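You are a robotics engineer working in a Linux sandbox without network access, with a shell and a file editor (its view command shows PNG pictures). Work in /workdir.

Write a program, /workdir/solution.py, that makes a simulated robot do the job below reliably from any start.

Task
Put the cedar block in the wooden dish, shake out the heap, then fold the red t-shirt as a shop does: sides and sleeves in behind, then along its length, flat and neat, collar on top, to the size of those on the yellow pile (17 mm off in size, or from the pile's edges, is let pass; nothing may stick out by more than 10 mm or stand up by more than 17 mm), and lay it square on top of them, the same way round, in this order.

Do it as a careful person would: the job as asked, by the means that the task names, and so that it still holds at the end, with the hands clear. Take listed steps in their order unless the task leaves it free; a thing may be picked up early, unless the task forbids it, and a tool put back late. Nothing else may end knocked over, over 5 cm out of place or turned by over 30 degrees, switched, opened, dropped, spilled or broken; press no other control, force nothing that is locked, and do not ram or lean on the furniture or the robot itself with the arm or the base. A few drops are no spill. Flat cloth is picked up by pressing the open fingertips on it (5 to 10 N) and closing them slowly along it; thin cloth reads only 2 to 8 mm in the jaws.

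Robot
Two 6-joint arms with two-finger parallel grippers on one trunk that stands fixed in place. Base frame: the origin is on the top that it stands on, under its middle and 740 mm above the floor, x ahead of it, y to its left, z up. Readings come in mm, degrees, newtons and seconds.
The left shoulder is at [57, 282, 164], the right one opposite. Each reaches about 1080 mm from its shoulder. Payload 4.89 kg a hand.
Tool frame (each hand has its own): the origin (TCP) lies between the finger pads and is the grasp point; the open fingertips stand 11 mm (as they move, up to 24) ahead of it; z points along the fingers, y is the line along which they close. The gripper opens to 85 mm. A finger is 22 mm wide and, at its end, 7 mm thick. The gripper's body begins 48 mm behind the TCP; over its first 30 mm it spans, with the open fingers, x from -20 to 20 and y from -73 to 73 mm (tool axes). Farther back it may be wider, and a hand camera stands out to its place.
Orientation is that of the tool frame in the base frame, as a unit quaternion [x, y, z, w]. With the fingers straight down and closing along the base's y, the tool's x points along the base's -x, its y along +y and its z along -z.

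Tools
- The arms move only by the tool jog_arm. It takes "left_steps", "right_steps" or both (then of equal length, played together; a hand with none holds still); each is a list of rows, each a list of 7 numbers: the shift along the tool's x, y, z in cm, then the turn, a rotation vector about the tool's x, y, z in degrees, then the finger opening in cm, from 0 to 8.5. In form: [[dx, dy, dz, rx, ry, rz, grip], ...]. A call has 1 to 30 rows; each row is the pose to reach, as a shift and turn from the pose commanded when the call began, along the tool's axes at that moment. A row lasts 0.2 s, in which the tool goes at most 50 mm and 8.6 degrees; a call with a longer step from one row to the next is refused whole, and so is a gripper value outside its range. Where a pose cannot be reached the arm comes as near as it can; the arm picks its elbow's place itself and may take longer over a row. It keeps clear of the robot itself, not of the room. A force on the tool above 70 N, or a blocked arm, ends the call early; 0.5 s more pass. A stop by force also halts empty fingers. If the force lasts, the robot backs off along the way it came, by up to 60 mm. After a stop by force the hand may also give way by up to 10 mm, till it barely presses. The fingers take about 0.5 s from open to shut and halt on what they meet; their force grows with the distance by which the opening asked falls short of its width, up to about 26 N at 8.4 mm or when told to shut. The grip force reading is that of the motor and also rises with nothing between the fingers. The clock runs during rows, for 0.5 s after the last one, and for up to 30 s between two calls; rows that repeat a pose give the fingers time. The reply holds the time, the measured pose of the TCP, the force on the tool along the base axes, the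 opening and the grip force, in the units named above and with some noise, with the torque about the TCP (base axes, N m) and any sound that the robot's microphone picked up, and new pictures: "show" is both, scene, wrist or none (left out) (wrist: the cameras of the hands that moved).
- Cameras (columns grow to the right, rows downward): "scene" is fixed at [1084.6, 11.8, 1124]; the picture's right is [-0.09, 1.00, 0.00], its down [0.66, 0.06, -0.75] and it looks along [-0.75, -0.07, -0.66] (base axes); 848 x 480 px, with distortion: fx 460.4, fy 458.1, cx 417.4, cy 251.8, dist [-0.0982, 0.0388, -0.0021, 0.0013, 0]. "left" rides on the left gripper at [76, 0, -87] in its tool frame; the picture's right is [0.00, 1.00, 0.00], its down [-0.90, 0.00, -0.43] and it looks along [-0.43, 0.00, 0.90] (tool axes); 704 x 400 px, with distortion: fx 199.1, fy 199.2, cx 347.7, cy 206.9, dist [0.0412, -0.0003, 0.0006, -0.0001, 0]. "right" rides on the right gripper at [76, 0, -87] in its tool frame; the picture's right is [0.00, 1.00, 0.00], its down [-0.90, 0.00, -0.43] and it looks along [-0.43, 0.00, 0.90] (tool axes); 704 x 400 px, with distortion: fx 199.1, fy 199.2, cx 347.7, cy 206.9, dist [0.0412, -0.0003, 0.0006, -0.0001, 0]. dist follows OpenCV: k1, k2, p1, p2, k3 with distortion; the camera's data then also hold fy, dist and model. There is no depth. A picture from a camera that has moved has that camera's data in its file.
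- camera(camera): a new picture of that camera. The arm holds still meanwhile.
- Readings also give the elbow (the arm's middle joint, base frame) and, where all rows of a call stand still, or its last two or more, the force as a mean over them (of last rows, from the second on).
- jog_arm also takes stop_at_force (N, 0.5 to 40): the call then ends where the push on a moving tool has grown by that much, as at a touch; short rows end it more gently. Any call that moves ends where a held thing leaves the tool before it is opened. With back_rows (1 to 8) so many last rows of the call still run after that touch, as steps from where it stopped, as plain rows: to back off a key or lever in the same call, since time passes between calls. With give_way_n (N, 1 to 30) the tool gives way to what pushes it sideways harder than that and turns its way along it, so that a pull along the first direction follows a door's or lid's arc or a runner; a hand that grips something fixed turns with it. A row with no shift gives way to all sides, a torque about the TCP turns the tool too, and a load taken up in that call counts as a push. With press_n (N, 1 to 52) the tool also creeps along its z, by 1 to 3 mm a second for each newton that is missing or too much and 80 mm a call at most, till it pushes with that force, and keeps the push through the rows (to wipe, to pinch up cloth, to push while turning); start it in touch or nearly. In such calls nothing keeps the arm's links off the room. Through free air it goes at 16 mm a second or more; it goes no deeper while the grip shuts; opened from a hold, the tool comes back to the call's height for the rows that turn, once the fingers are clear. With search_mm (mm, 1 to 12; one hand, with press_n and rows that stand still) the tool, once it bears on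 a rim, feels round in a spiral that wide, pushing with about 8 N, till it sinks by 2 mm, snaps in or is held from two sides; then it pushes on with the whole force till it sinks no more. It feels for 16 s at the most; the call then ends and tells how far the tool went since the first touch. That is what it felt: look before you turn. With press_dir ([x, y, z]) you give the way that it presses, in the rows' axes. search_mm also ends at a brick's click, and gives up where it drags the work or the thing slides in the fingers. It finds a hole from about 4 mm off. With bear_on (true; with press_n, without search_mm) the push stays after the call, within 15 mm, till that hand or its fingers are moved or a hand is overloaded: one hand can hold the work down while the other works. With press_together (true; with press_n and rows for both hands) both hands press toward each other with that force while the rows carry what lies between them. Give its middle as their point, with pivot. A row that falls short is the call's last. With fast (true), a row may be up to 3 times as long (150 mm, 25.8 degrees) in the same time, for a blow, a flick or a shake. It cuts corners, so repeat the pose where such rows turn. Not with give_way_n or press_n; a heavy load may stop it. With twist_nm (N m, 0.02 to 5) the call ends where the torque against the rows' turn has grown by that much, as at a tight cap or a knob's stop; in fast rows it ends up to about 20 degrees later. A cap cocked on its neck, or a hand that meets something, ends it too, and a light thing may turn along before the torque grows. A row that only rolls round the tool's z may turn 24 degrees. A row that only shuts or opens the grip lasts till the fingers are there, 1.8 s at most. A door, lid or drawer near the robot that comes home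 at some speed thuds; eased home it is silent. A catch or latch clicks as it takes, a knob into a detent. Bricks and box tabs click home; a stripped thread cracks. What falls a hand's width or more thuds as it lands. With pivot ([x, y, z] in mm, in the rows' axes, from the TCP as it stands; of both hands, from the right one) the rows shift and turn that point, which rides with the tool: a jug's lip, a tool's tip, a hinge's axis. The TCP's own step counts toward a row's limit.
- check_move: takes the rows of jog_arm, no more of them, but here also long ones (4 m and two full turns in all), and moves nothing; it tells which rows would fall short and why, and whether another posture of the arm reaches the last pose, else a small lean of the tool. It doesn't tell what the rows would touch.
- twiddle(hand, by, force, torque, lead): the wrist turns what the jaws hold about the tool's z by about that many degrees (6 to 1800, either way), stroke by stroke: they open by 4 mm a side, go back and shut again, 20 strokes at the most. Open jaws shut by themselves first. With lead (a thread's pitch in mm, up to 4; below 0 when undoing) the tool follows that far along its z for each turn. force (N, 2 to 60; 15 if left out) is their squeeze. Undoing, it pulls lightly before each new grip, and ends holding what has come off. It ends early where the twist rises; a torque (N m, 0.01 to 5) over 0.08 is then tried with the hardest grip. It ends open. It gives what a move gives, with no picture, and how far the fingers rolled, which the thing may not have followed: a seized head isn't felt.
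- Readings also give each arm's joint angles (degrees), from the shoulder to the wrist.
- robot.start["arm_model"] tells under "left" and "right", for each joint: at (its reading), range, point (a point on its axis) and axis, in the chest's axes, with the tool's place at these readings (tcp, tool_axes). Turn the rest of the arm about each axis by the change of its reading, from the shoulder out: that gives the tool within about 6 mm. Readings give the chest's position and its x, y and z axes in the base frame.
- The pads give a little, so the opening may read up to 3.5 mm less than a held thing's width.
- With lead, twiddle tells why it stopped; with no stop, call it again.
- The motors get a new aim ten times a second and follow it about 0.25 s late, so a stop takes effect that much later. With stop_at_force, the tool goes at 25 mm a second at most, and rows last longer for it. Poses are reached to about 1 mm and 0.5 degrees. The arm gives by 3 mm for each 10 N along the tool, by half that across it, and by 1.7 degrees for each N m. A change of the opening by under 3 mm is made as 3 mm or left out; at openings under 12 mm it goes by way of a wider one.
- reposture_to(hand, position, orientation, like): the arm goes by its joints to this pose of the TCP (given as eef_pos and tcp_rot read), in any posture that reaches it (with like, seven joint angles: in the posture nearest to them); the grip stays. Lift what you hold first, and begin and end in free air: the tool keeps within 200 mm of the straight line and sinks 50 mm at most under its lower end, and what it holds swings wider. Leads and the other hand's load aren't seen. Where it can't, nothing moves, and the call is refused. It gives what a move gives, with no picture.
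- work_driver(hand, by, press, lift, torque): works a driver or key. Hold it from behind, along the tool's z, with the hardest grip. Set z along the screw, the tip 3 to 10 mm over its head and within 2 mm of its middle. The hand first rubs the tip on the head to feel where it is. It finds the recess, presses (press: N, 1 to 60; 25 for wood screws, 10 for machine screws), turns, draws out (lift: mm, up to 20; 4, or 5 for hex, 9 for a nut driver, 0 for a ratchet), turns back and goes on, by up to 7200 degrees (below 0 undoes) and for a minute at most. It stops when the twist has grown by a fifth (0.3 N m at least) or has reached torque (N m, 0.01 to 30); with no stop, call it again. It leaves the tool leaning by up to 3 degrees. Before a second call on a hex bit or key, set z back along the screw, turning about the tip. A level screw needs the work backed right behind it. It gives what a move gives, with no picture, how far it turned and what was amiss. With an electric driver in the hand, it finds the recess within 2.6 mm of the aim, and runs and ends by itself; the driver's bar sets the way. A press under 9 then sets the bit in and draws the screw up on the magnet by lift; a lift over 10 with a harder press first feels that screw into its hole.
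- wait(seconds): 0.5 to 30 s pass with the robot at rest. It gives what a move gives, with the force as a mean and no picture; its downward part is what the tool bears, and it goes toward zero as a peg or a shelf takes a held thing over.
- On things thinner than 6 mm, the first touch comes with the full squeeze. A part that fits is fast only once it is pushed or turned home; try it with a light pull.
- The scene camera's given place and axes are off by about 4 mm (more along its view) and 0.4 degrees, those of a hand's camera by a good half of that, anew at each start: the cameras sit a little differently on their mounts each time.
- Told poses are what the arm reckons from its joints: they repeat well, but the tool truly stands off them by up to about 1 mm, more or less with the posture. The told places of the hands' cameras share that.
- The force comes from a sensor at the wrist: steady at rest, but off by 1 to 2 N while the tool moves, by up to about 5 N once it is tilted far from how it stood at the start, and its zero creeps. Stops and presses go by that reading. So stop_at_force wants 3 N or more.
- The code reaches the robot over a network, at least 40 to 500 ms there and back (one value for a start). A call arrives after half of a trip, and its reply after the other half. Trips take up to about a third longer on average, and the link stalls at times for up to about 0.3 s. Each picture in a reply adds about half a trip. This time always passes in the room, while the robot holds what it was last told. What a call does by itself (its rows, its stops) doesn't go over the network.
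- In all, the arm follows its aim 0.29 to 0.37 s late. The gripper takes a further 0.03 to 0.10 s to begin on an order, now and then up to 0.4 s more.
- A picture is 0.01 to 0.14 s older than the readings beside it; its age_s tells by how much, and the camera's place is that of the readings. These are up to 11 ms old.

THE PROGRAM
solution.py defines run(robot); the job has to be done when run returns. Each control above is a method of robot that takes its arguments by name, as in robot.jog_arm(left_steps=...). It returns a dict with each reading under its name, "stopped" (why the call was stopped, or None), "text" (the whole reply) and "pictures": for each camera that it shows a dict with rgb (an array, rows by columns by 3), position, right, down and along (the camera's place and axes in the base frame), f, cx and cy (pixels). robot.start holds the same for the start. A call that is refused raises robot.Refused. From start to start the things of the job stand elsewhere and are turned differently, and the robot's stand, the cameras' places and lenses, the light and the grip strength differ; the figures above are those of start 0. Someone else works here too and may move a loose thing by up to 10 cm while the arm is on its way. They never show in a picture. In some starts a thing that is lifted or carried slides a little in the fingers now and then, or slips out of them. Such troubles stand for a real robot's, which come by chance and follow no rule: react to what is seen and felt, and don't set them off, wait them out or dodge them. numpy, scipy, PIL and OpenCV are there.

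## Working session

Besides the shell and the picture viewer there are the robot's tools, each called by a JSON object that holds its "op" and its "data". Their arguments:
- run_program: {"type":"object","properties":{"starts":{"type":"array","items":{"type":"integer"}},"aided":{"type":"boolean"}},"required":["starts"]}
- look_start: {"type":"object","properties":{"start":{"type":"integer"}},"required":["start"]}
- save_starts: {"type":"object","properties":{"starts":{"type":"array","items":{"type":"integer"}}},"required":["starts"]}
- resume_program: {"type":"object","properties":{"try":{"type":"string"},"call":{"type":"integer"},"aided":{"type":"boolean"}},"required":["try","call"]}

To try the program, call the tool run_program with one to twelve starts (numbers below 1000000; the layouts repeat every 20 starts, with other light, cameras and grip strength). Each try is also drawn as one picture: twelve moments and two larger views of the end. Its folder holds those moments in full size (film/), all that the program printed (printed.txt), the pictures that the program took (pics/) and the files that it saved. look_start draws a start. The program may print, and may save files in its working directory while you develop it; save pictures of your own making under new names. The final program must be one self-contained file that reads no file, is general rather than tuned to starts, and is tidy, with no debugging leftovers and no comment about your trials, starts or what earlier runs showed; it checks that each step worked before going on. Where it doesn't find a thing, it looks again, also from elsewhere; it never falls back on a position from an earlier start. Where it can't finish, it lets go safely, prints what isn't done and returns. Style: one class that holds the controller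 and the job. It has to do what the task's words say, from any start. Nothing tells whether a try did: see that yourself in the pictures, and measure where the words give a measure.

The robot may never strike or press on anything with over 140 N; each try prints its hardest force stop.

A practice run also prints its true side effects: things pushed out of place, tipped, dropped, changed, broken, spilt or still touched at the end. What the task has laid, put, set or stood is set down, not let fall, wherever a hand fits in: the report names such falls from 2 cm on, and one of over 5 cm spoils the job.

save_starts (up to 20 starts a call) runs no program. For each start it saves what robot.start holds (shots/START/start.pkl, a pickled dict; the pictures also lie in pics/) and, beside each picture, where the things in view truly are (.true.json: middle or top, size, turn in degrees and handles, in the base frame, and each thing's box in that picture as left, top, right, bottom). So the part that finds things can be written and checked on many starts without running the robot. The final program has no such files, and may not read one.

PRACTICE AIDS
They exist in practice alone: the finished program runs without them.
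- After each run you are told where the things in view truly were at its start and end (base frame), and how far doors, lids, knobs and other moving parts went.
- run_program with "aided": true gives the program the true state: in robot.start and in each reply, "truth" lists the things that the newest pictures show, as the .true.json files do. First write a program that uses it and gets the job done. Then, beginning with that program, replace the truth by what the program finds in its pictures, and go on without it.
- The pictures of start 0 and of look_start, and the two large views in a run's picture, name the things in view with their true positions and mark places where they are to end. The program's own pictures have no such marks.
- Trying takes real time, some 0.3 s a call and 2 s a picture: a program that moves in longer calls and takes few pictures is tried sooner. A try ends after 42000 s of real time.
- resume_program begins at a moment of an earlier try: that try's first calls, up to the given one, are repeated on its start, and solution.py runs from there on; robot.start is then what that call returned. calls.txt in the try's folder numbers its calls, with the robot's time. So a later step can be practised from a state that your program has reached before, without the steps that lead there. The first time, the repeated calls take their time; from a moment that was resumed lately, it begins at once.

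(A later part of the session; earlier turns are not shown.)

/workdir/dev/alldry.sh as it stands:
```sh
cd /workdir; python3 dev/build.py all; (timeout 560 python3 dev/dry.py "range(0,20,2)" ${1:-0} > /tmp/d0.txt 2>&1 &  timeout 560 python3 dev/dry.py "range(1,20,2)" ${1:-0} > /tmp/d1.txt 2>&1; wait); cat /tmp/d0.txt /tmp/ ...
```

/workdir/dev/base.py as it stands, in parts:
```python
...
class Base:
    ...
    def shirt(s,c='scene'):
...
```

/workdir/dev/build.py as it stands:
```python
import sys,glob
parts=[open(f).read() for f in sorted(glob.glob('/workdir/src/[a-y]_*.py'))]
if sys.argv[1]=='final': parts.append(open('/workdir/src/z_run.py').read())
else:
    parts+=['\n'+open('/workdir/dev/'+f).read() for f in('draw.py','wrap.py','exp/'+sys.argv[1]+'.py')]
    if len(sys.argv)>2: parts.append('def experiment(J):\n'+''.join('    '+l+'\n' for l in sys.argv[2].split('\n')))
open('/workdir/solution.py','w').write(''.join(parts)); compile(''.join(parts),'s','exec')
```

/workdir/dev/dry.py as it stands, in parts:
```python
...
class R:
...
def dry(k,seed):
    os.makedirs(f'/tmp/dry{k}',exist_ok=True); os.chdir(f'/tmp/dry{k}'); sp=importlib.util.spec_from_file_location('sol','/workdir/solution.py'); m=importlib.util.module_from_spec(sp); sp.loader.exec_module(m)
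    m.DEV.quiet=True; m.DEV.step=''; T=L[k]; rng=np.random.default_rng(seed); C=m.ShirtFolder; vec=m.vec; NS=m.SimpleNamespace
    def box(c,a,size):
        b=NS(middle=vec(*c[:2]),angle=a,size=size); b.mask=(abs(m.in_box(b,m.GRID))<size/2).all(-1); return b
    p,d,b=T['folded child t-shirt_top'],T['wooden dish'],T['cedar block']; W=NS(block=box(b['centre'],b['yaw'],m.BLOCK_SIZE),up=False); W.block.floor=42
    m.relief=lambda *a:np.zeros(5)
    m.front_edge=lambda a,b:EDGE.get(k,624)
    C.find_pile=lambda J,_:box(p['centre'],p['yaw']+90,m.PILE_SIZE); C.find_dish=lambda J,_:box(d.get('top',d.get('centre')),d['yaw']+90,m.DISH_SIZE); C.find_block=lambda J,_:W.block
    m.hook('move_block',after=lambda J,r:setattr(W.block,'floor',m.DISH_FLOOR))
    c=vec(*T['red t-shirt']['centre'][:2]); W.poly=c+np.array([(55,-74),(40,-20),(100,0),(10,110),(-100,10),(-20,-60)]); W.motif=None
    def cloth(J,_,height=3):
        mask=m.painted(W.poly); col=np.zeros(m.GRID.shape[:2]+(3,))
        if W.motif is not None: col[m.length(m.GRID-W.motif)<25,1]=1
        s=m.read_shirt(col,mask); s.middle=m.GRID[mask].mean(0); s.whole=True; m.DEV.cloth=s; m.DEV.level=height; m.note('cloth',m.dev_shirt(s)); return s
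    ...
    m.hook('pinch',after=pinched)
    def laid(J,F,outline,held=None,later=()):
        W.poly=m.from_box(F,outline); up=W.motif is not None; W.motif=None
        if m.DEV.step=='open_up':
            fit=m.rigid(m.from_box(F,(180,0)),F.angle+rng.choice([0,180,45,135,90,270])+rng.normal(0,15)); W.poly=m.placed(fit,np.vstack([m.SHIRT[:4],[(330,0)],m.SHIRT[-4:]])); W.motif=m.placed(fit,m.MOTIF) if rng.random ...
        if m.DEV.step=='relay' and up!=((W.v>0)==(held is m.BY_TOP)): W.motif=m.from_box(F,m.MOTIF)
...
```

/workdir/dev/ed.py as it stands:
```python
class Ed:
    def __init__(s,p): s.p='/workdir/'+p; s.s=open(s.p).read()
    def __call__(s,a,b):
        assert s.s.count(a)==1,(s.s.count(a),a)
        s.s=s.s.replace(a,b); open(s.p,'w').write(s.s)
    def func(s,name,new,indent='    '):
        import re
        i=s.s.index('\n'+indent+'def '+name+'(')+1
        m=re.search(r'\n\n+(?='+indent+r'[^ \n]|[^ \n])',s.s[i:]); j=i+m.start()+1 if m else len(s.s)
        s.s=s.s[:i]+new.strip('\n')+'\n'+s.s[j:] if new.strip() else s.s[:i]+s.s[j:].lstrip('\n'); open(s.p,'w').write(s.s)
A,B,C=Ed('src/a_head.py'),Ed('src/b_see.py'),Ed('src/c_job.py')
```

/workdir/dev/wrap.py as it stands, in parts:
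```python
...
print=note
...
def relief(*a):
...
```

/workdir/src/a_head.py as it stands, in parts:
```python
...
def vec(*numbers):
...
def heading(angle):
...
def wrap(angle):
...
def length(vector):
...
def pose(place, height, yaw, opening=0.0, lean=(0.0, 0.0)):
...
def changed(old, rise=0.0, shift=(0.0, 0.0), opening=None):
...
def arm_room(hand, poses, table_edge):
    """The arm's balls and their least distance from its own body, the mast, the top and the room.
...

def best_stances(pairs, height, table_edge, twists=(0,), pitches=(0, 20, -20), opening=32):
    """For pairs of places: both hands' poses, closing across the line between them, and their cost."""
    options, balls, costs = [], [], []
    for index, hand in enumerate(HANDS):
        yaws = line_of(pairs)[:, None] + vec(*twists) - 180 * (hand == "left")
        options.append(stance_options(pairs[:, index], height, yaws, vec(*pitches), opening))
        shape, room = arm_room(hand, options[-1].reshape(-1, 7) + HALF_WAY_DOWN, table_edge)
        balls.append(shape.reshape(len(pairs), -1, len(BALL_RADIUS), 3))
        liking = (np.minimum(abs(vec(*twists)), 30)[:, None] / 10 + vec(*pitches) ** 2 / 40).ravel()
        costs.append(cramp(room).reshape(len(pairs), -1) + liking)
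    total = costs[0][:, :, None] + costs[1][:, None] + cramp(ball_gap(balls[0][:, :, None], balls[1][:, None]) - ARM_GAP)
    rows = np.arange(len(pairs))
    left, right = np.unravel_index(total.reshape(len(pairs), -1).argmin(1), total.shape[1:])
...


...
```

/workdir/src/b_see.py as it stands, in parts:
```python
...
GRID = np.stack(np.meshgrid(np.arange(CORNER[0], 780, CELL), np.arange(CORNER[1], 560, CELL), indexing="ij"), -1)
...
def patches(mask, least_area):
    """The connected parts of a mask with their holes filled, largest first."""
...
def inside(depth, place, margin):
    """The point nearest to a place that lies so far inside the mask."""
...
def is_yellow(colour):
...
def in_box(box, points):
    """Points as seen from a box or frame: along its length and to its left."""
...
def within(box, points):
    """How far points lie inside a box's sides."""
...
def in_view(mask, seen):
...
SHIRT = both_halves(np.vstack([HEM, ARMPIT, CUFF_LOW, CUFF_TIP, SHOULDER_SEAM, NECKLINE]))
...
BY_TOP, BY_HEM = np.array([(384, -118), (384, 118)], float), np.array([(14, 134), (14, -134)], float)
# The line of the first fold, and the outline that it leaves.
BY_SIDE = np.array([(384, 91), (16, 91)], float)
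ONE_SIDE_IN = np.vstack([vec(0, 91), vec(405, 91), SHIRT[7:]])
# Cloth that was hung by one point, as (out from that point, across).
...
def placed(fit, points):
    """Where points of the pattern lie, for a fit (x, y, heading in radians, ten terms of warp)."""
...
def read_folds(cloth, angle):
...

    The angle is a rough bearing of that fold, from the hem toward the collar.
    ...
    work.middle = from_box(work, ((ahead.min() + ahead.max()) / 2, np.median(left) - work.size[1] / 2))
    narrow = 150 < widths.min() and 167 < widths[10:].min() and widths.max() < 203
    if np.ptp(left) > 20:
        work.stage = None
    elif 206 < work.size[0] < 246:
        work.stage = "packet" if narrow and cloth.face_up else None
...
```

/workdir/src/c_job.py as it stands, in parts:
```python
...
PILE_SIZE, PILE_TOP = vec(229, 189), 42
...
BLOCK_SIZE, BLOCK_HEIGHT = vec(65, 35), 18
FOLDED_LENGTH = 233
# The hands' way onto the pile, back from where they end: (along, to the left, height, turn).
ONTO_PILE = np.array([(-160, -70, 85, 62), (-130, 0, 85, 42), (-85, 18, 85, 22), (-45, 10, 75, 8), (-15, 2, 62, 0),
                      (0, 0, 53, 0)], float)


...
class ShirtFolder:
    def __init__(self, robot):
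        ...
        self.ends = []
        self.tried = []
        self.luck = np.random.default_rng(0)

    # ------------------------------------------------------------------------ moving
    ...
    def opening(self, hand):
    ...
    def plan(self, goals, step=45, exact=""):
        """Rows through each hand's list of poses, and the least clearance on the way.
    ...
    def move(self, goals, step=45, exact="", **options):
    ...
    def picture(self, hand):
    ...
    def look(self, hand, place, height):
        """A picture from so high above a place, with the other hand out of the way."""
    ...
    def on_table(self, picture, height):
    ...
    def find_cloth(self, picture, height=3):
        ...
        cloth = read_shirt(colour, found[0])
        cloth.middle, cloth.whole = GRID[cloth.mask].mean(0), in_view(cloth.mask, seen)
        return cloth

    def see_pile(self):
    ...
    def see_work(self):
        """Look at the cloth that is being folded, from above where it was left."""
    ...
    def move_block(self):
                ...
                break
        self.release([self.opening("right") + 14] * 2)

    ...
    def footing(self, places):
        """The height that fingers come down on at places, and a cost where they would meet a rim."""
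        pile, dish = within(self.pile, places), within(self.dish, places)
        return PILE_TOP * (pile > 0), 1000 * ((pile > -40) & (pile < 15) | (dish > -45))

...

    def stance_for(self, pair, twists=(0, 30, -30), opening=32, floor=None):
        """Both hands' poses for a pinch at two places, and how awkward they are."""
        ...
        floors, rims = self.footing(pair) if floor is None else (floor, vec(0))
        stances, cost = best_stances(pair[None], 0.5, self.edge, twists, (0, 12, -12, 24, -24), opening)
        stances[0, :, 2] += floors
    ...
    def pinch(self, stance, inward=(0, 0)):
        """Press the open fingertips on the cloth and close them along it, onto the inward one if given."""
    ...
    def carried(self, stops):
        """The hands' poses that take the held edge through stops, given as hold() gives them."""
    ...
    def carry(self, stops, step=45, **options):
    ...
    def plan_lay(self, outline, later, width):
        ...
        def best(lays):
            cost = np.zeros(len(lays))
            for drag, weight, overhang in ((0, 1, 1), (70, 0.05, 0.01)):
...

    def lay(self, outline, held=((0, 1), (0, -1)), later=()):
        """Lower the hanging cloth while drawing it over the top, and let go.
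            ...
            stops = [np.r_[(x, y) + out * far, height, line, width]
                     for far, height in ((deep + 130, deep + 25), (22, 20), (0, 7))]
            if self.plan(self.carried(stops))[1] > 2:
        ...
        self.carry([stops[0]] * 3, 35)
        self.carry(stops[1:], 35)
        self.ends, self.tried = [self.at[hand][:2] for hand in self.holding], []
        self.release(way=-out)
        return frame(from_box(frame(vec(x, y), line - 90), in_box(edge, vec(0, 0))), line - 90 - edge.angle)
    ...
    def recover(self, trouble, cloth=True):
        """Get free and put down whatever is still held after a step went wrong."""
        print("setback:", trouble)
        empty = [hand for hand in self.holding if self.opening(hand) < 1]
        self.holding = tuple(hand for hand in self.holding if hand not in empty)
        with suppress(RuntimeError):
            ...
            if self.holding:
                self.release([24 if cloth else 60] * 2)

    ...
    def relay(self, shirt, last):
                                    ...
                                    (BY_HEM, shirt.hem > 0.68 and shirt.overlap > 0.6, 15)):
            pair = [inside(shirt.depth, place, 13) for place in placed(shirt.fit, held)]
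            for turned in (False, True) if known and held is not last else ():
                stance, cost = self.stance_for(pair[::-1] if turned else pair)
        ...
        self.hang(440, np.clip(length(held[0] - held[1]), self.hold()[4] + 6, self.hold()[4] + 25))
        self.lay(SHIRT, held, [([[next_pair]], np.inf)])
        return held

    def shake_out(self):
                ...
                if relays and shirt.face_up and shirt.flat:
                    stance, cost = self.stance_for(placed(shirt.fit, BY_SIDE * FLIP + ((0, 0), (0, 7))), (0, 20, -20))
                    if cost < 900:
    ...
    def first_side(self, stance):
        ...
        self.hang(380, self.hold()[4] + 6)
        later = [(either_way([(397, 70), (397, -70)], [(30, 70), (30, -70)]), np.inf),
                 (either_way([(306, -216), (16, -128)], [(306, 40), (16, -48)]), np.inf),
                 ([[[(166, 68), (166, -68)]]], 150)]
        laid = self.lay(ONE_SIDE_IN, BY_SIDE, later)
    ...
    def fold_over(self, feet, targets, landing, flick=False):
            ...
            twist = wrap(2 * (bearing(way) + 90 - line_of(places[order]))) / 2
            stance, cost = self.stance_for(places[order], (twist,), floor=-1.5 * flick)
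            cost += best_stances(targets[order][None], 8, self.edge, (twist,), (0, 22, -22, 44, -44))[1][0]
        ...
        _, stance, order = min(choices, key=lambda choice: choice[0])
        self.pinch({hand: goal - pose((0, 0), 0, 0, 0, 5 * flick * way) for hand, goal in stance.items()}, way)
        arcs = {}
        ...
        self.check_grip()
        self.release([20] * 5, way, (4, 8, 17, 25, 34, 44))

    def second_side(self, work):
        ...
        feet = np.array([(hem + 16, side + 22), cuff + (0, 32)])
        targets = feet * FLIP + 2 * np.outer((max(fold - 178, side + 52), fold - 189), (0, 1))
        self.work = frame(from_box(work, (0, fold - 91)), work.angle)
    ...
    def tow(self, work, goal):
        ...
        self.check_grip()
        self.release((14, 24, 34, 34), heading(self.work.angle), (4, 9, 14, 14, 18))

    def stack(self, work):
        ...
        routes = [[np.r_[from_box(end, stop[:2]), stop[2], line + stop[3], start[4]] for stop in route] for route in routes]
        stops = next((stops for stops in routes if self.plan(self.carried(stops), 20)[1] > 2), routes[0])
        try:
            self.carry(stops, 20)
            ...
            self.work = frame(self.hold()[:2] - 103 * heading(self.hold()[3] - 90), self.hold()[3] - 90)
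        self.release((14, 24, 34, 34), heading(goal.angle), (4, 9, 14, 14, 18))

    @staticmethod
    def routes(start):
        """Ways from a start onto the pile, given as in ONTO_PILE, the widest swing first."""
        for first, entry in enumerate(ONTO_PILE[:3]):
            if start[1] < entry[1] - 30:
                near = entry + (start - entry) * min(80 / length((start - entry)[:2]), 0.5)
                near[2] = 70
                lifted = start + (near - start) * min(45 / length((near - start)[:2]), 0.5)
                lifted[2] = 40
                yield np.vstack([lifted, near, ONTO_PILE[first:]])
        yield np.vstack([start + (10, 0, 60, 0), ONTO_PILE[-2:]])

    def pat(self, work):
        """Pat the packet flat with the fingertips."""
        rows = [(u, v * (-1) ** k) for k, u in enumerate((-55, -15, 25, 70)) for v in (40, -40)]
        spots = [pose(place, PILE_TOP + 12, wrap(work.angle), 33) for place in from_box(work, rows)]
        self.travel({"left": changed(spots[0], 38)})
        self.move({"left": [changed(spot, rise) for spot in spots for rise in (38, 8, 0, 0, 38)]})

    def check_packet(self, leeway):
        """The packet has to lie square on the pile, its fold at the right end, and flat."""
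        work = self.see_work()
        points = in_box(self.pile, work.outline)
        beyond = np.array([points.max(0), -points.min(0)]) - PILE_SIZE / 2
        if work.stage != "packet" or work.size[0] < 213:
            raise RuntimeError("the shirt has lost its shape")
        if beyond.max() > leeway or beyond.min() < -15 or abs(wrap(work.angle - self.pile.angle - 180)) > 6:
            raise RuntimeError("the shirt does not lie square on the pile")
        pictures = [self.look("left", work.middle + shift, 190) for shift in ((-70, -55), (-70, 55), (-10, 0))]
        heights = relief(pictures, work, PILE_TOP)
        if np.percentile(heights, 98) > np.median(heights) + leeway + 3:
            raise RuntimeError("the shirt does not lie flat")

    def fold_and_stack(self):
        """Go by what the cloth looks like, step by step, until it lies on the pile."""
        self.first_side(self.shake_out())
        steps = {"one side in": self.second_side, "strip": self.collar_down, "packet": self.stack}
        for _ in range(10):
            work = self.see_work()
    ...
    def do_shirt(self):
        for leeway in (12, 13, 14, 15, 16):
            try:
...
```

View /workdir/pics/o.png

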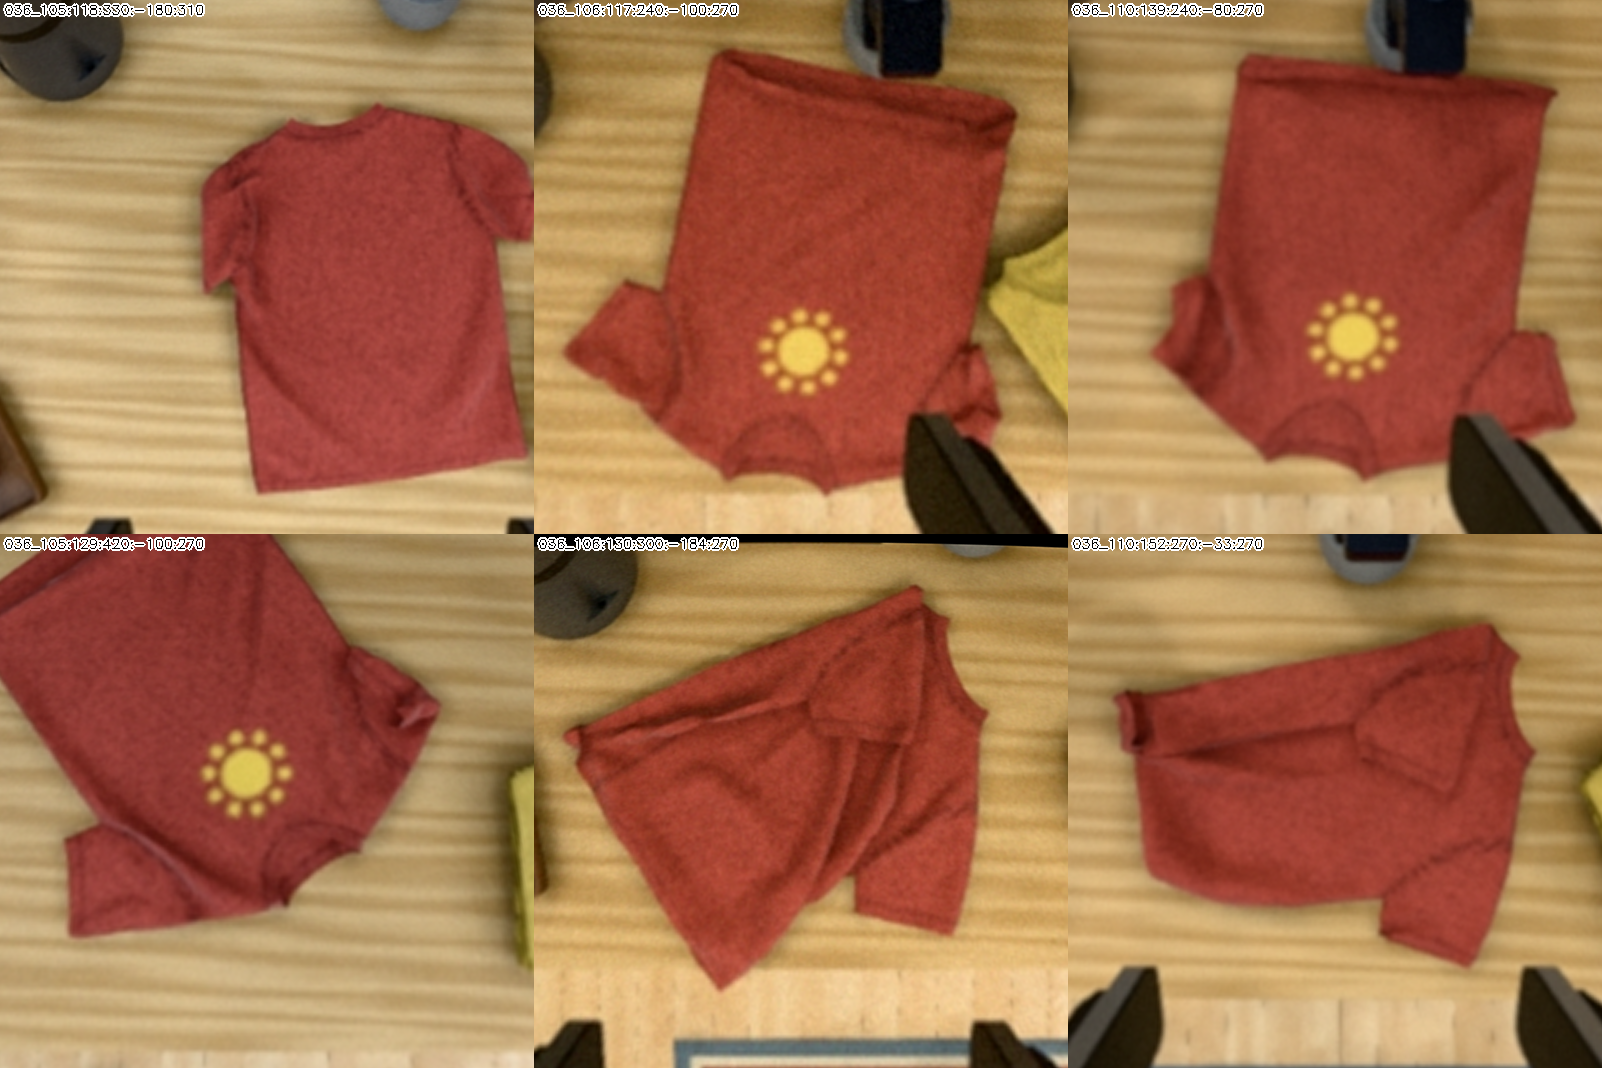

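```bash
cd /workdir && cp -r src dev/src_036 && cat > /tmp/e.py <<'E'
exec(open('/workdir/dev/ed.py').read())
C('''FOLDED_LENGTH = 233
# The hands' way onto the pile, back from where they end: (along, to the left, height, turn).
ONTO_PILE = np.array([(-160, -70, 85, 62), (-130, 0, 85, 42), (-85, 18, 85, 22), (-45, 10, 75, 8), (-15, 2, 62, 0),
                      (0, 0, 53, 0)], float)
''','''FOLDED_LENGTH = 240
# Ways to let go, as rows of (shift, opening): on the spot, stroking a pinched rim flat, and off a fold.
LET_GO = ((0, 20), (0, 20), (8, 20))
STROKE = ((4, 20), (8, 20), (17, 20), (25, 20), (34, 20), (42, 20))
OFF_FOLD = ((4, 14), (9, 24), (14, 34), (14, 34), (18, 34))
''')
C.func('release','''
    def release(self, rows, way=(0, 0)):
        """Open the fingers row by row while shifting along a way, and rise in the last row."""
        rises = [0] * (len(rows) - 1) + [50]
        self.move({hand: [changed(self.at[hand], rise, shift * vec(*way), opening) for rise, (shift, opening) in zip(rises, rows)]
                   for hand in self.holding}, 30)
        self.holding = ()
''')
C('self.release([self.opening("right") + 14] * 2)','self.release([(0, self.opening("right") + 14)] * 3)')
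C('self.release([24 if cloth else 60] * 2)','self.release([(0, 24 if cloth else 60)] * 3)')
C('self.release([20] * 5, way, (4, 8, 17, 25, 34, 44))','self.release(STROKE, way)')
C('self.release((14, 24, 34, 34), heading(self.work.angle), (4, 9, 14, 14, 18))','self.release(OFF_FOLD, heading(self.work.angle))')
C('self.release((14, 24, 34, 34), heading(goal.angle), (4, 9, 14, 14, 18))','self.release(OFF_FOLD, heading(goal.angle))')
C('def lay(self, outline, held=((0, 1), (0, -1)), later=()):','def lay(self, outline, held=((0, 1), (0, -1)), later=(), parting=LET_GO):')
C('''((deep + 130, deep + 25), (22, 20), (0, 7))]''','''((deep + 130, deep + 25), (22, 20), (0, 7), (-parting[-1][0], 7))]''')
C('self.carry(stops[1:], 35)','self.carry(stops[1:3], 35)')
C('self.release(way=-out)','self.release(parting, -out)')
C('''        self.lay(SHIRT, held, [([[next_pair]], np.inf)])
''','''        later = [([[next_pair]], np.inf)]
        if held is BY_HEM and face_up != shirt.face_up:
            self.lay(SHIRT, held, later + [([[held, held - (40, 0)]], np.inf)], STROKE)
        else:
            self.lay(SHIRT, held, later)
''')
# pinch places keep off the rims
C('''        cloth.middle, cloth.whole = GRID[cloth.mask].mean(0), in_view(cloth.mask, seen)
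''','''        cloth.middle, cloth.whole = GRID[cloth.mask].mean(0), in_view(cloth.mask, seen)
        cloth.depth = cloth.depth - self.footing(GRID)[1]
''')
C('''            pair = [inside(shirt.depth, place, 13) for place in placed(shirt.fit, held)]
''','''            wanted = placed(shirt.fit, held)
            pair = [inside(shirt.depth, place, 13) for place in wanted]
            liking += (length(pair - wanted).max() / 12) ** 4
''')
C('''[(30, 70), (30, -70)]), np.inf),''','''[(-25, 70), (-25, -70)]), np.inf),''')
C('''[[[(166, 68), (166, -68)]]]''','''[[[(175, 68), (175, -68)]]]''')
C('fold - 189), (0, 1))','fold - 184), (0, 1))')
B('BY_SIDE = np.array([(384, 91), (16, 91)], float)','BY_SIDE = np.array([(384, 89), (16, 89)], float)')
B('vec(0, 91), vec(405, 91)','vec(0, 89), vec(405, 89)')
C('((0, 0), (0, 7))','((0, 0), (0, 5))')
C.func('routes','''
    def routes(start):
        """The hands' ways from a start onto the pile, back from their end: (along, to the left, height, turn).

        The packet's tail passes behind the pile, as far back as may be, and is in line before it climbs.
        """
        ramp = np.array([(-40, 0, 80, 0), (-14, 0, 63, 0), (0, 0, 53, 0)], float)
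        for back, turn in ((300, 35), (285, 22), (260, 30), (245, 22), (225, 30), (205, 35)):
            swing = np.array([(-back, -150, 105, turn + 25), (-back, -30, 105, turn), (5 - back, 22, 105, turn / 3),
                              (0.7 * (195 - back) - 195, 22, 95, -3)])
            swing[:, :2] += 165 * heading(swing[:, 3])
            swing = swing[swing[:, 1].argmax() if start[1] > swing[0, 1] - 60 else 0:]
            if start[1] < swing[0, 1] - 60:
                lifted = start + (swing[0] - start) * np.minimum(vec(45, 110) / length((swing[0] - start)[:2]), (0.4, 0.8))[:, None]
                lifted[:, 2] = 45, 85
                yield np.vstack([lifted, swing, ramp[ramp[:, 0] > swing[-1, 0] + 10]])
        yield np.vstack([start + (10, 0, 60, 0), ramp[1:]])
''')
C('''        stops = next((stops for stops in routes if self.plan(self.carried(stops), 20)[1] > 2), routes[0])
''','''        stops = next((stops for stops in routes if self.plan(self.carried(stops), 20)[1] > 2), routes[0])
''')
E
python3 /tmp/e.py; sh dev/alldry.sh 1; grep -h route /tmp/dry*/log.txt | cut -c16-250
```

```text
0 FAIL TypeError(dry.<locals>.laid() takes from 3 to 5 positional arguments but 6 were given) 107 3	    [move draw open rela] [[247 -201 114] [165 -38 78]] [] []
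2 FAIL TypeError(dry.<locals>.laid() takes from 3 to 5 positional arguments but 6 were given) 108 2	    [move draw open rela] [[235 -272 126] [165 -50 78]] [] []
4 FAIL TypeError(dry.<locals>.laid() takes from 3 to 5 positional arguments but 6 were given) 106 3	    [move draw open rela] [[211 -307 126] [165 -50 78]] [] []
6 FAIL TypeError(dry.<locals>.laid() takes from 3 to 5 positional arguments but 6 were given) 109 3	    [move draw open rela] [[165 -248 132] [83 -50 84]] [] []
8 ok 241 5	    [ seco coll stac tow stac] [[189 -260 120] [282 -155 102]] [] [ done]
10 FAIL TypeError(dry.<locals>.laid() takes from 3 to 5 positional arguments but 6 were given) 102 3	    [move draw open rela] [[107 -4 84] [71 -27 90]] [] []
12 ok 251 7	    [ seco coll stac] [[189 -260 120] [282 -143 102]] [] [ done]
14 FAIL TypeError(dry.<locals>.laid() takes from 3 to 5 positional arguments but 6 were given) 219 8	    [move draw open open draw open open open rela] [[165 -260 126] [107 -50 84]] [-11.9] [ setback:
16 FAIL TypeError(dry.<locals>.laid() takes from 3 to 5 positional arguments but 6 were given) 105 2	    [move draw open rela] [[235 -284 126] [189 -50 90]] [] []
18 FAIL TypeError(dry.<locals>.laid() takes from 3 to 5 positional arguments but 6 were given) 109 3	    [move draw open rela] [[247 -201 114] [189 -50 90]] [] []
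1 FAIL TypeError(dry.<locals>.laid() takes from 3 to 5 positional arguments but 6 were given) 104 3	    [move draw open rela] [[223 -272 120] [188 102 84]] [] []
3 FAIL TypeError(dry.<locals>.laid() takes from 3 to 5 positional arguments but 6 were given) 105 3	    [move draw open rela] [[235 -272 126] [177 -50 84]] [] []
5 ok 225 6	    [ seco coll stac] [[189 -260 120] [282 -143 102]] [] [ done]
7 FAIL TypeError(dry.<locals>.laid() takes from 3 to 5 positional arguments but 6 were given) 137 4	    [move draw open open rela] [[188 -295 126] [165 -50 78]] [] []
9 FAIL TypeError(dry.<locals>.laid() takes from 3 to 5 positional arguments but 6 were given) 104 3	    [move draw open rela] [[235 -213 120] [189 -50 90]] [] []
11 ok 281 9	    [ seco coll stac] [[153 -62 90] [282 -132 102]] [-18.7] [ setback: the arms have no room for a move  done]
13 FAIL Stop(restart) 415 11	    [move draw open open open draw open open open open draw open open open draw open open draw open] [[142 -120 96] [235 -260 114]] [] [ setback: the shirt does not come t
15 FAIL TypeError(dry.<locals>.laid() takes from 3 to 5 positional arguments but 6 were given) 105 2	    [move draw open rela] [[165 -272 120] [107 -50 78]] [] []
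17 ok 252 8	    [ seco coll stac] [[153 -62 90] [270 -108 102]] [-6.6] [ setback: the arms have no room for a move  done]
19 ok 264 6	    [ seco coll stac tow stac] [[95 -62 72] [189 -272 120]] [] [ done]
 route [380, -165, 0, 192, 136] [[374, -120, 45, 188], [366, -56, 85, 181], [327, 241, 105, 153], [376, 316, 105, 128], [408, 308, 105, 105], [440, 268, 95, 90], [504, 258, 80, 93], [530, 259, 63, 93], [544, 260, 53, 93]]
 route [381, -177, 0, 192, 136] [[374, -132, 45, 188], [365, -68, 85, 182], [325, 218, 105, 155], [370, 295, 105, 130], [402, 289, 105, 107], [436, 250, 95, 92], [501, 244, 80, 95], [527, 247, 63, 95], [541, 248, 53, 95]]
 route [368, -141, 0, 192, 136] [[361, -96, 45, 186], [350, -32, 85, 178], [291, 329, 105, 133], [362, 382, 105, 108], [390, 364, 105, 85], [406, 315, 95, 70], [463, 284, 80, 73], [488, 276, 63, 73], [501, 272, 53, 73]]
 route [346, -117, 0, 173, 136] [[332, -74, 45, 170], [311, -13, 85, 165], [275, 92, 105, 157], [319, 170, 105, 132], [351, 164, 105, 109], [385, 126, 95, 94], [450, 121, 80, 97], [476, 124, 63, 97], [490, 126, 53, 97]]
 route [381, -177, 0, 192, 136] [[377, -132, 45, 187], [373, -67, 85, 181], [353, 219, 105, 152], [402, 293, 105, 127], [434, 285, 105, 104], [466, 245, 95, 89], [530, 235, 80, 92], [556, 236, 63, 92], [570, 237, 53, 92]]
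 route [281, 67, 0, 202, 136] [[302, 107, 45, 180], [331, 165, 85, 147], [368, 238, 105, 107], [434, 270, 105, 82], [453, 272, 105, 67], [458, 235, 95, 57], [497, 197, 80, 60], [520, 184, 63, 60], [532, 177, 53, 60]]
```

```bash
cd /workdir && sed -i 's/def laid(J,F,outline,held=None,later=()):/def laid(J,F,outline,held=None,later=(),parting=None):/' dev/dry.py && sh dev/alldry.sh 1; grep -v 'find_\|hung\|release' /tmp/dry13/log.txt | sed -n 8,40p | cut -c1-200; grep -h -B9 'setback' /tmp/dry11/log.txt /tmp/dry17/log.txt | cut -c1-220
```

```text
0 ok 250 6	    [ seco coll stac] [[153 -62 90] [282 -132 102]] [] [ done]
2 ok 230 7	    [ seco coll stac] [[165 -50 78] [282 -143 102]] [] [ done]
4 ok 263 5	    [ seco coll stac tow stac] [[200 -213 114] [282 -155 102]] [] [ done]
6 ok 262 6	    [ seco coll stac tow stac] [[83 -85 72] [177 -213 114]] [] [ done]
8 ok 241 5	    [ seco coll stac tow stac] [[189 -260 120] [282 -155 102]] [] [ done]
10 ok 225 5	    [ seco coll stac] [[71 -27 90] [177 -97 108]] [] [ done]
12 ok 251 6	    [ seco coll stac] [[189 -260 120] [282 -143 102]] [] [ done]
14 ok 363 11	    [ seco coll stac] [[118 -62 90] [224 -108 108]] [-11.9] [ setback: the arms have no room for a move  done]
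16 ok 225 5	    [ seco coll stac] [[189 -50 90] [270 -109 102]] [] [ done]
18 ok 253 6	    [ seco coll stac] [[153 -50 90] [270 -108 102]] [] [ done]
1 ok 235 5	    [ seco coll stac tow stac] [[188 102 84] [224 -260 120]] [] [ done]
3 ok 249 7	    [ seco coll stac] [[153 -62 90] [282 -132 102]] [] [ done]
5 ok 225 5	    [ seco coll stac] [[189 -260 120] [282 -143 102]] [] [ done]
7 ok 292 6	    [ seco coll stac tow stac] [[153 -62 84] [247 -248 120]] [] [ done]
9 ok 222 5	    [ seco coll stac] [[189 -50 90] [282 -132 102]] [] [ done]
11 ok 281 9	    [ seco coll stac] [[153 -62 90] [282 -132 102]] [-18.7] [ setback: the arms have no room for a move  done]
13 FAIL Stop(restart) 415 11	    [move draw open open open draw open open open open draw open open open draw open open draw open] [[142 -120 96] [235 -260 114]] [] [ setback: the shirt does not come t
15 FAIL Stop(restart) 359 23	    [ seco coll coll coll coll coll coll coll coll coll] [[107 -50 78] [212 -260 132]] [-0.2 -0.4 -7.4 -0.4 -7.4 -0.4 -7.4 -0.4 -7.4 -0.4 -7.4 -0.4 -7.4 -0.4 -7.4 -0.4 -7.
17 ok 252 8	    [ seco coll stac] [[153 -62 90] [270 -108 102]] [-6.6] [ setback: the arms have no room for a move  done]
19 ok 264 6	    [ seco coll stac tow stac] [[95 -62 72] [189 -272 120]] [] [ done]
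 33    51     1 == open_up
 36    61     1 pinched l[158, -150, 0, 17, 0, 0] o=3.0 F[0, 0, 0] r[562, -24, 0, 197, -11, -4] o=3.0 F[0, 0, 0]
 39    70     1 lay at [235, -260, 114]
 44    82     2 cloth top0.46 hem0.99 ov0.87 w39 UP
 44    82     2 == open_up
 47    91     2 pinched l[208, -52, 0, -18, 0, 0] o=3.0 F[0, 0, 0] r[642, -194, 0, 162, 0, 0] o=3.0 F[0, 0, 0]
 50    99     2 lay at [224, -248, 114]
 55   111     2 cloth top0.44 hem0.99 ov0.87 w39 UP
 55   111     2 == open_up
 55   111     3 == draw_out
 57   116     3 pinched l[520, 570, 280, 0, 0, 0] o=85.0 F[0, 0, 0] r[464, -6, 0, 0, 0, 0] o=3.0 F[0, 0, 0]
 59   122     3 lay at [142, -120, 96]
 64   134     3 cloth top0.46 hem0.43 ov0.68 w41 dn
 64   134     3 == open_up
 67   144     3 pinched l[158, -150, 0, 17, 0, 0] o=3.0 F[0, 0, 0] r[562, -24, 0, 197, -11, -4] o=3.0 F[0, 0, 0]
 70   152     4 lay at [235, -260, 114]
 75   165     4 cloth top0.44 hem0.99 ov0.87 w39 UP
 75   165     4 == open_up
 78   174     4 pinched l[264, -60, 0, -22, 0, 0] o=3.0 F[0, 0, 0] r[632, -210, 0, 158, 0, 0] o=3.0 F[0, 0, 0]
 81   182     4 lay at [212, -283, 126]
 86   195     5 cloth top0.45 hem0.99 ov0.87 w39 dn
 86   195     5 == open_up
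 89   204     5 pinched l[146, -56, 0, -13, 0, 0] o=3.0 F[0, 0, 0] r[592, -162, 0, 167, 0, 0] o=3.0 F[0, 0, 0]
 92   211     5 lay at [224, -248, 114]
 97   224     6 cloth top0.45 hem0.99 ov0.87 w39 UP
 97   224     6 == open_up
 97   224     6 == draw_out
 99   230     6 pinched l[292, -16, 0, 0, 0, 0] o=3.0 F[0, 0, 0] r[480, -520, 280, 0, 0, 0] o=85.0 F[0, 0, 0]
101   236     6 lay at [142, -120, 96]
106   249     6 cloth top0.46 hem0.43 ov0.68 w41 dn
106   249     6 == open_up
109   259     6 pinched l[158, -150, 0, 17, 0, 0] o=3.0 F[0, 0, 0] r[562, -24, 0, 197, -11, -4] o=3.0 F[0, 0, 0]
112   267     7 lay at [235, -260, 114]
 52   107     2 release l[101, -116, 7, -54, 0, 0] o=3.0 F[0, 0, 0] r[345, -452, 7, 126, 0, 0] o=3.0 F[0, 0, 0]
 55   113     2 cloth top0.44 hem0.99 ov0.87 w39 dn
 55   113     2 == relay
 55   113     5    tight 53 63 [256, -359, 131, -206, 16, 0] [138, -147, 138, -33, -32, 32] -17.4 [[44], [-17]]
 55   113     5    tight 54 63 [251, -373, 128, -210, 16, 2] [133, -147, 131, -33, -30, 32] -17.1 [[40], [-17]]
 55   113     5    tight 55 63 [246, -388, 125, -214, 16, 6] [128, -148, 125, -34, -26, 32] -18.7 [[41], [-5]]
 55   113     5    tight 56 63 [246, -388, 110, -214, 16, 8] [128, -148, 110, -34, -24, 32] -11.1 [[43], [-1]]
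 55   113     5    tight 57 63 [246, -388, 96, -214, 16, 6] [128, -148, 96, -34, -24, 30] -8.1 [[40], [-2]]
 55   113     5   room -18.7 {'left': [[515, 405, 277, -4, 8, 0, 32], [246, -388, 22, -214, 10, -7, 32]], 'right': [[409, -121, 464, -1, 8, 0, 32], [128, -148, 22, -34, -20, 13, 32]]}
 55   113     5 setback: the arms have no room for a move
--
 41    77     1 release l[158, 9, 7, -66, 0, 0] o=3.0 F[0, 0, 0] r[336, -389, 7, 114, 0, 0] o=3.0 F[0, 0, 0]
 44    83     2 cloth top0.44 hem0.99 ov0.87 w39 dn
 44    83     2 == relay
 44    83     4    tight 69 81 [341, -318, 131, -195, 14, 0] [180, -139, 131, -50, -34, 30] 1.0 [[76], [14]]
 44    83     4    tight 70 81 [338, -333, 128, -198, 16, 0] [174, -135, 128, -51, -37, 26] -0.3 [[70], [0]]
 44    83     4    tight 71 81 [334, -348, 125, -202, 16, 0] [168, -132, 125, -52, -34, 24] -6.6 [[55], [-7]]
 44    83     4    tight 72 81 [334, -348, 110, -202, 16, 0] [168, -132, 110, -52, -32, 24] -6.3 [[61], [2]]
 44    83     4    tight 73 81 [334, -348, 96, -202, 16, 0] [168, -132, 96, -52, -32, 24] -1.1 [[65], [7]]
 44    83     4   room -6.6 {'left': [[520, 420, 280, 0, 8, 0, 32], [334, -348, 22, -202, 11, -5, 32]], 'right': [[417, -131, 459, 0, 8, 0, 32], [168, -132, 22, -52, -7, 10, 32]]}
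 44    83     4 setback: the arms have no room for a move
```

```bash
cd /workdir && grep -h -m1 -B14 'setback' /tmp/dry15/log.txt | cut -c1-220;  grep -h -m1 -B8 'setback' /tmp/dry14/log.txt | cut -c1-220; for k in $(seq 0 19); do echo $k $(grep -h route /tmp/dry$k/log.txt | cut -c16-250 | tr -d ','); done
```

```text
 68   160     5 work one side in dn {'middle': [289, -168], 'angle': 132.2, 'size': [438, 239]} R [-119, -119, -119, -120, -120, -198, -173, -84] L [120, 119, 119, 120, 120, 120, 119, 119]  None
 68   160     5 == second_side
 70   167     5 pinched l[354, 26, 0, -48, 0, 0] o=3.0 F[0, 0, 0] r[496, -252, 0, 132, 0, 0] o=3.0 F[0, 0, 0]
 71   172     5 release l[184, -128, 11, -48, 0, 0] o=3.0 F[0, 0, 0] r[439, -305, 9, 132, 0, 0] o=3.0 F[0, 0, 0]
 74   179     5 cloth top0.54 hem0.62 ov0.66 w35 dn
 74   179     5 work strip dn {'middle': [268, -187], 'angle': 132.2, 'size': [428, 188]} R [-93, -93, -93, -94, -94, -93, -93, -94] L [94, 93, 94, 94, 94, 95, 94, 94]  None
 74   179     5 == collar_down
 74   179     6   room -0.4 {'left': [[510, 408, 275, -4, 0, 0, 32], [189, 12, 21, -138, -3, 4, 32]], 'right': [[320, -185, 372, 1, 18, 0, 32], [77, -90, 21, 42, -12, -4, 32]]}
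 76   188     6    tight 3 11 [189, 12, 2, -138, -3, 4] [77, -90, 2, 42, -12, -4] -7.1 [[83], [-7]]
 76   188     6    tight 4 11 [189, 12, 0, -138, -3, 4] [77, -90, 0, 42, -12, -4] -7.6 [[83], [-8]]
 76   188     6    tight 5 11 [189, 12, -1, -138, -3, 4] [77, -90, -1, 42, -12, -4] -7.8 [[83], [-8]]
 76   188     6    tight 6 11 [189, 12, -1, -138, -3, 4] [77, -90, -1, 42, -12, -4] -7.8 [[83], [-8]]
 76   188     6    tight 7 11 [192, 9, -1, -138, -3, 4] [80, -94, -1, 42, -12, -4] -3.2 [[85], [-3]]
 76   188     6   room -7.4 {'left': [[189, 12, 12, -138, -3, 4, 32], [199, 2, -1, -138, -3, 4, 0]], 'right': [[77, -90, 12, 42, -12, -4, 32], [86, -100, -1, 42, -12, -4, 0]]}
 76   188     6 setback: the arms have no room for a move
 44    81     2 cloth top0.45 hem0.99 ov0.87 w39 UP
 44    81     2 == open_up
 44    81     4    tight 107 114 [500, -348, 59, -209, 0, 0] [98, -128, 59, -29, 20, 8] -8.4 [[25], [-8]]
 44    81     4    tight 108 114 [500, -348, 52, -209, 0, 0] [98, -128, 52, -29, 16, 8] -11.1 [[27], [-11]]
 44    81     4    tight 109 114 [500, -348, 44, -209, 0, 0] [98, -128, 44, -29, 11, 8] -11.9 [[29], [-12]]
 44    81     4    tight 110 114 [500, -348, 37, -209, 0, 0] [98, -128, 37, -29, 6, 8] -8.2 [[31], [-8]]
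 44    81     4    tight 111 114 [500, -348, 32, -209, 0, 0] [98, -128, 32, -29, 1, 7] -6.6 [[32], [-7]]
 44    81     4   room -11.9 {'left': [[520, 420, 280, 0, 0, 0, 85], [500, -348, 22, -209, 0, 0, 32]], 'right': [[322, -129, 460, 0, 16, -8, 32], [98, -128, 22, -29, -11, 6, 32]]}
 44    81     4 setback: the arms have no room for a move
0 route [380 -165 0 192 136] [[381 -120 45 185] [383 -55 85 174] [390 247 105 127] [440 300 105 102] [458 308 105 87] [475 275 95 77] [525 252 80 80] [551 248 63 80] [565 245 53 80]]
1 route [359 -75 0 171 136] [[346 -32 45 168] [327 30 85 163] [295 137 105 156] [341 213 105 131] [373 207 105 107] [407 168 95 93] [471 160 80 96] [497 162 63 96] [511 163 53 96]]
2 route [381 -177 0 192 136] [[375 -132 45 187] [367 -68 85 181] [331 216 105 152] [380 290 105 127] [412 282 105 104] [444 242 95 89] [508 232 80 92] [534 233 63 92] [548 234 53 92]]
3 route [380 -165 0 192 136] [[376 -120 45 188] [371 -55 85 183] [345 244 105 160] [384 324 105 135] [417 320 105 112] [453 284 95 97] [518 282 80 100] [544 286 63 100] [558 289 53 100]]
4 route [344 -11 0 192 136] [[335 33 45 183] [322 97 85 171] [298 207 105 149] [352 278 105 124] [383 268 105 101] [412 226 95 86] [476 211 80 89] [502 211 63 89] [516 210 53 89]]
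5 route [381 -177 0 192 136] [[377 -132 45 187] [373 -67 85 181] [353 219 105 152] [402 293 105 127] [434 285 105 104] [466 245 95 89] [530 235 80 92] [556 236 63 92] [570 237 53 92]]
6 route [346 -20 0 160 136] [[316 13 45 165] [271 60 85 172] [197 138 105 183] [202 227 105 158] [233 236 105 135] [281 217 95 120] [342 241 80 123] [364 255 63 123] [375 262 53 123]]
7 route [393 -45 0 167 136] [[384 -1 45 164] [372 63 85 159] [351 173 105 150] [404 244 105 125] [436 234 105 101] [465 192 95 87] [528 177 80 90] [554 177 63 90] [568 176 53 90]]
8 route [281 67 0 202 136] [[302 107 45 180] [331 165 85 147] [368 238 105 107] [434 270 105 82] [453 272 105 67] [458 235 95 57] [497 197 80 60] [520 184 63 60] [532 177 53 60]]
9 route [380 -165 0 192 136] [[374 -120 45 189] [366 -56 85 186] [329 235 105 171] [353 320 105 146] [385 323 105 123] [428 294 95 108] [492 305 80 111] [517 314 63 111] [530 319 53 111]]
10 route [279 -122 0 198 136] [[279 -77 45 193] [278 -12 85 187] [276 279 105 158] [292 350 105 133] [303 366 105 118] [324 343 95 108] [352 339 80 111] [376 349 63 111] [389 354 53 111]]
11 route [380 -165 0 192 136] [[374 -120 45 188] [366 -56 85 181] [327 241 105 153] [376 316 105 128] [408 308 105 105] [440 268 95 90] [504 258 80 93] [530 259 63 93] [544 260 53 93]]
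12 route [381 -177 0 192 136] [[374 -132 45 188] [365 -68 85 182] [325 218 105 155] [370 295 105 130] [402 289 105 107] [436 250 95 92] [501 244 80 95] [527 247 63 95] [541 248 53 95]]
13
14 route [326 -131 0 198 136] [[315 -88 45 190] [300 -24 85 179] [231 261 105 128] [280 315 105 103] [297 324 105 88] [316 291 95 78] [366 269 80 81] [392 265 63 81] [406 263 53 81]]
15
16 route [369 -143 0 192 136] [[361 -98 45 187] [350 -34 85 181] [296 287 105 148] [350 358 105 123] [381 348 105 100] [410 306 95 85] [473 291 80 88] [499 291 63 88] [513 290 53 88]]
17 route [368 -141 0 192 136] [[361 -96 45 186] [350 -32 85 178] [291 329 105 133] [362 382 105 108] [390 364 105 85] [406 315 95 70] [463 284 80 73] [488 276 63 73] [501 272 53 73]]
18 route [368 -141 0 192 136] [[364 -96 45 190] [357 -31 85 188] [329 239 105 178] [342 327 105 153] [374 334 105 130] [420 311 95 115] [483 329 80 118] [506 341 63 118] [518 348 53 118]]
19 route [346 -117 0 173 136] [[332 -74 45 170] [311 -13 85 165] [275 92 105 157] [319 170 105 132] [351 164 105 109] [385 126 95 94] [450 121 80 97] [476 124 63 97] [490 126 53 97]]
```

```bash
cd /workdir && cat > /tmp/e.py <<'E'
exec(open('/workdir/dev/ed.py').read())
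A('pitches=(0, 20, -20), opening=32):','pitches=(0, 20, -20), opening=32, lean=(0, 0)):')
A('''        shape, room = arm_room(hand, options[-1]''','''        options[-1][..., 4:6] += lean
        shape, room = arm_room(hand, options[-1]''')
C('opening=32, floor=None):','opening=32, floor=None, lean=(0, 0)):')
C('(0, 12, -12, 24, -24), opening)','(0, 12, -12, 24, -24), opening, lean)')
C('floor=-1.5 * flick)','floor=-1.5 * flick, lean=-5 * flick * way)')
C('self.pinch({hand: goal - pose((0, 0), 0, 0, 0, 5 * flick * way) for hand, goal in stance.items()}, way)','self.pinch(stance, way)')
C('''        return PILE_TOP * (pile > 0), 1000 * ((pile > -40) & (pile < 15) | (dish > -45))''',
'''        rim = (pile > -40) & (pile < 15) | (dish > -45) | (places[..., 0] > self.edge - 8)
        return PILE_TOP * (pile > 0), 1000 * rim''')
C('''        self.tried = []
''','''        self.tried = []
        self.setbacks = 0
''')
C('''        print("setback:", trouble)
''','''        print("setback:", trouble)
        self.setbacks += 1
''')
C('cost = np.zeros(len(lays))','cost = self.luck.uniform(0, 4 * min(self.setbacks, 6), len(lays))')
B('widths.max() < 203','widths.max() < 209')
B('206 < work.size[0] < 246','206 < work.size[0] < 252')
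C.func('check_packet','''
    def check_packet(self, leeway):
        """The packet has to be of the pile's size, lie square on it with its fold at the right end, and flat."""
        work = self.see_work()
        points = in_box(self.pile, work.outline)
        off_edges = abs(np.array([points.max(0), -points.min(0)]) - PILE_SIZE / 2).max()
        sticking_out = -within(work, work.outline).min()
        if work.stage != "packet" or abs(work.size - PILE_SIZE).max() > leeway or sticking_out > leeway - 5:
            raise RuntimeError("the shirt has lost its shape")
        colour, seen, table = self.on_table(self.picture("left"), PILE_TOP)
        beside = -within(work, GRID)
        showing = patches(is_yellow(colour) & seen & table & (beside > leeway) & (beside < 120), 400)
        if off_edges > leeway + 1 or showing or abs(wrap(work.angle - self.pile.angle - 180)) > 6:
            raise RuntimeError("the shirt does not lie square on the pile")
        pictures = [self.look("left", work.middle + shift, 190) for shift in ((-70, -55), (-70, 55), (-10, 0))]
        heights = relief(pictures, work, PILE_TOP)
        if np.percentile(heights, 98) > np.median(heights) + leeway:
            raise RuntimeError("the shirt does not lie flat")
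''')
C('(12, 13, 14, 15, 16)','(13, 14, 15, 15, 16)')
E
python3 /tmp/e.py; python3 - <<'E'
s=open('/workdir/dev/dry.py').read()
s=s.replace("    m.relief=","    C.on_table=lambda J,p,h:(np.zeros(m.GRID.shape[:2]+(3,)),True,True)\n    m.relief=")
open('/workdir/dev/dry.py','w').write(s)
E
sh dev/alldry.sh 2; sh dev/alldry.sh 3 | grep -v '\[\] \[ done'
```

```text
0 ok 221 5	    [ seco coll stac] [[177 -248 126] [282 -132 102]] [] [ done]
2 ok 291 7	    [ seco coll stac] [[165 -50 78] [282 -143 102]] [] [ done]
4 ok 241 5	    [ seco coll stac tow stac] [[165 -50 78] [282 -155 102]] [] [ done]
6 FAIL Stop(restart) 369 11	    [move draw open draw open draw open draw open draw open draw open draw open draw open draw open draw open draw open draw open draw open draw] [[71 -39 72] [71 -39 72]] 
8 ok 240 5	    [ seco coll stac tow stac] [[189 -260 120] [282 -155 102]] [] [ done]
10 FAIL Stop(restart) 383 11	    [move draw open open draw open open draw open open draw open open draw open open open draw open rela] [[107 -4 84] [60 -26 84]] [] [ setback: the shirt does not come t
12 ok 221 6	    [ seco coll stac] [[189 -260 120] [282 -143 102]] [] [ done]
14 ok 378 12	    [ seco coll stac] [[107 -50 84] [224 -108 108]] [-12.1 -0.7] [ setback: the arms have no room for a move  done]
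16 ok 256 5	    [ seco coll stac] [[189 -50 90] [270 -109 102]] [] [ done]
18 ok 282 6	    [ seco coll stac] [[165 -50 90] [270 -108 102]] [] [ done]
1 ok 287 6	    [ seco coll stac tow stac] [[212 -237 114] [224 -260 120]] [] [ done]
3 ok 323 7	    [ seco coll stac] [[177 -50 84] [282 -132 102]] [] [ done]
5 ok 226 6	    [ seco coll stac] [[165 -38 78] [282 -143 102]] [] [ done]
7 ok 264 5	    [ seco coll stac tow stac] [[165 -50 78] [247 -248 120]] [] [ done]
9 ok 225 5	    [ seco coll stac] [[189 -50 90] [282 -132 102]] [] [ done]
11 ok 225 5	    [ seco coll stac] [[189 -260 120] [282 -132 102]] [] [ done]
13 ok 321 8	    [ seco coll stac tow stac] [[106 -62 72] [224 -260 126]] [] [ done]
15 FAIL Stop(restart) 204 22	    [ seco coll coll coll coll coll coll coll coll coll] [[107 -50 78] [212 -260 132]] [-0.2 -19.0 -19.0 -19.0 -19.0 -19.0 -19.0 -19.0 -19.0 -19.0] [ setback: the arms hav
17 ok 230 5	    [ seco coll stac] [[177 -50 84] [270 -108 102]] [] [ done]
19 FAIL Stop(restart) 419 12	    [move draw open open draw open open open draw open open draw open open open draw open open open] [[188 -249 108] [176 -283 114]] [] [ setback: the shirt does not come 
6 FAIL Stop(restart) 369 11	    [move draw open draw open draw open draw open draw open draw open draw open draw open draw open draw open draw open draw open draw open draw] [[71 -39 72] [71 -39 72]] 
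18 ok 249 8	    [ seco coll stac] [[165 -62 90] [270 -108 102]] [-12.7] [ setback: the arms have no room for a move  done]
11 ok 241 6	    [ seco coll stac] [[165 -38 78] [282 -132 102]] [-0.5] [ done]
15 FAIL Stop(restart) 408 11	    [move draw open open draw open open open draw open open open draw open open open open open draw] [[200 -260 132] [83 -38 78]] [] [ setback: the shirt does not come to 
19 FAIL Stop(restart) 406 11	    [move draw open open open draw open open draw open open draw open open draw open rela rela rela] [[188 -318 114] [188 -318 114]] [] [ setback: the shirt does not come 
```

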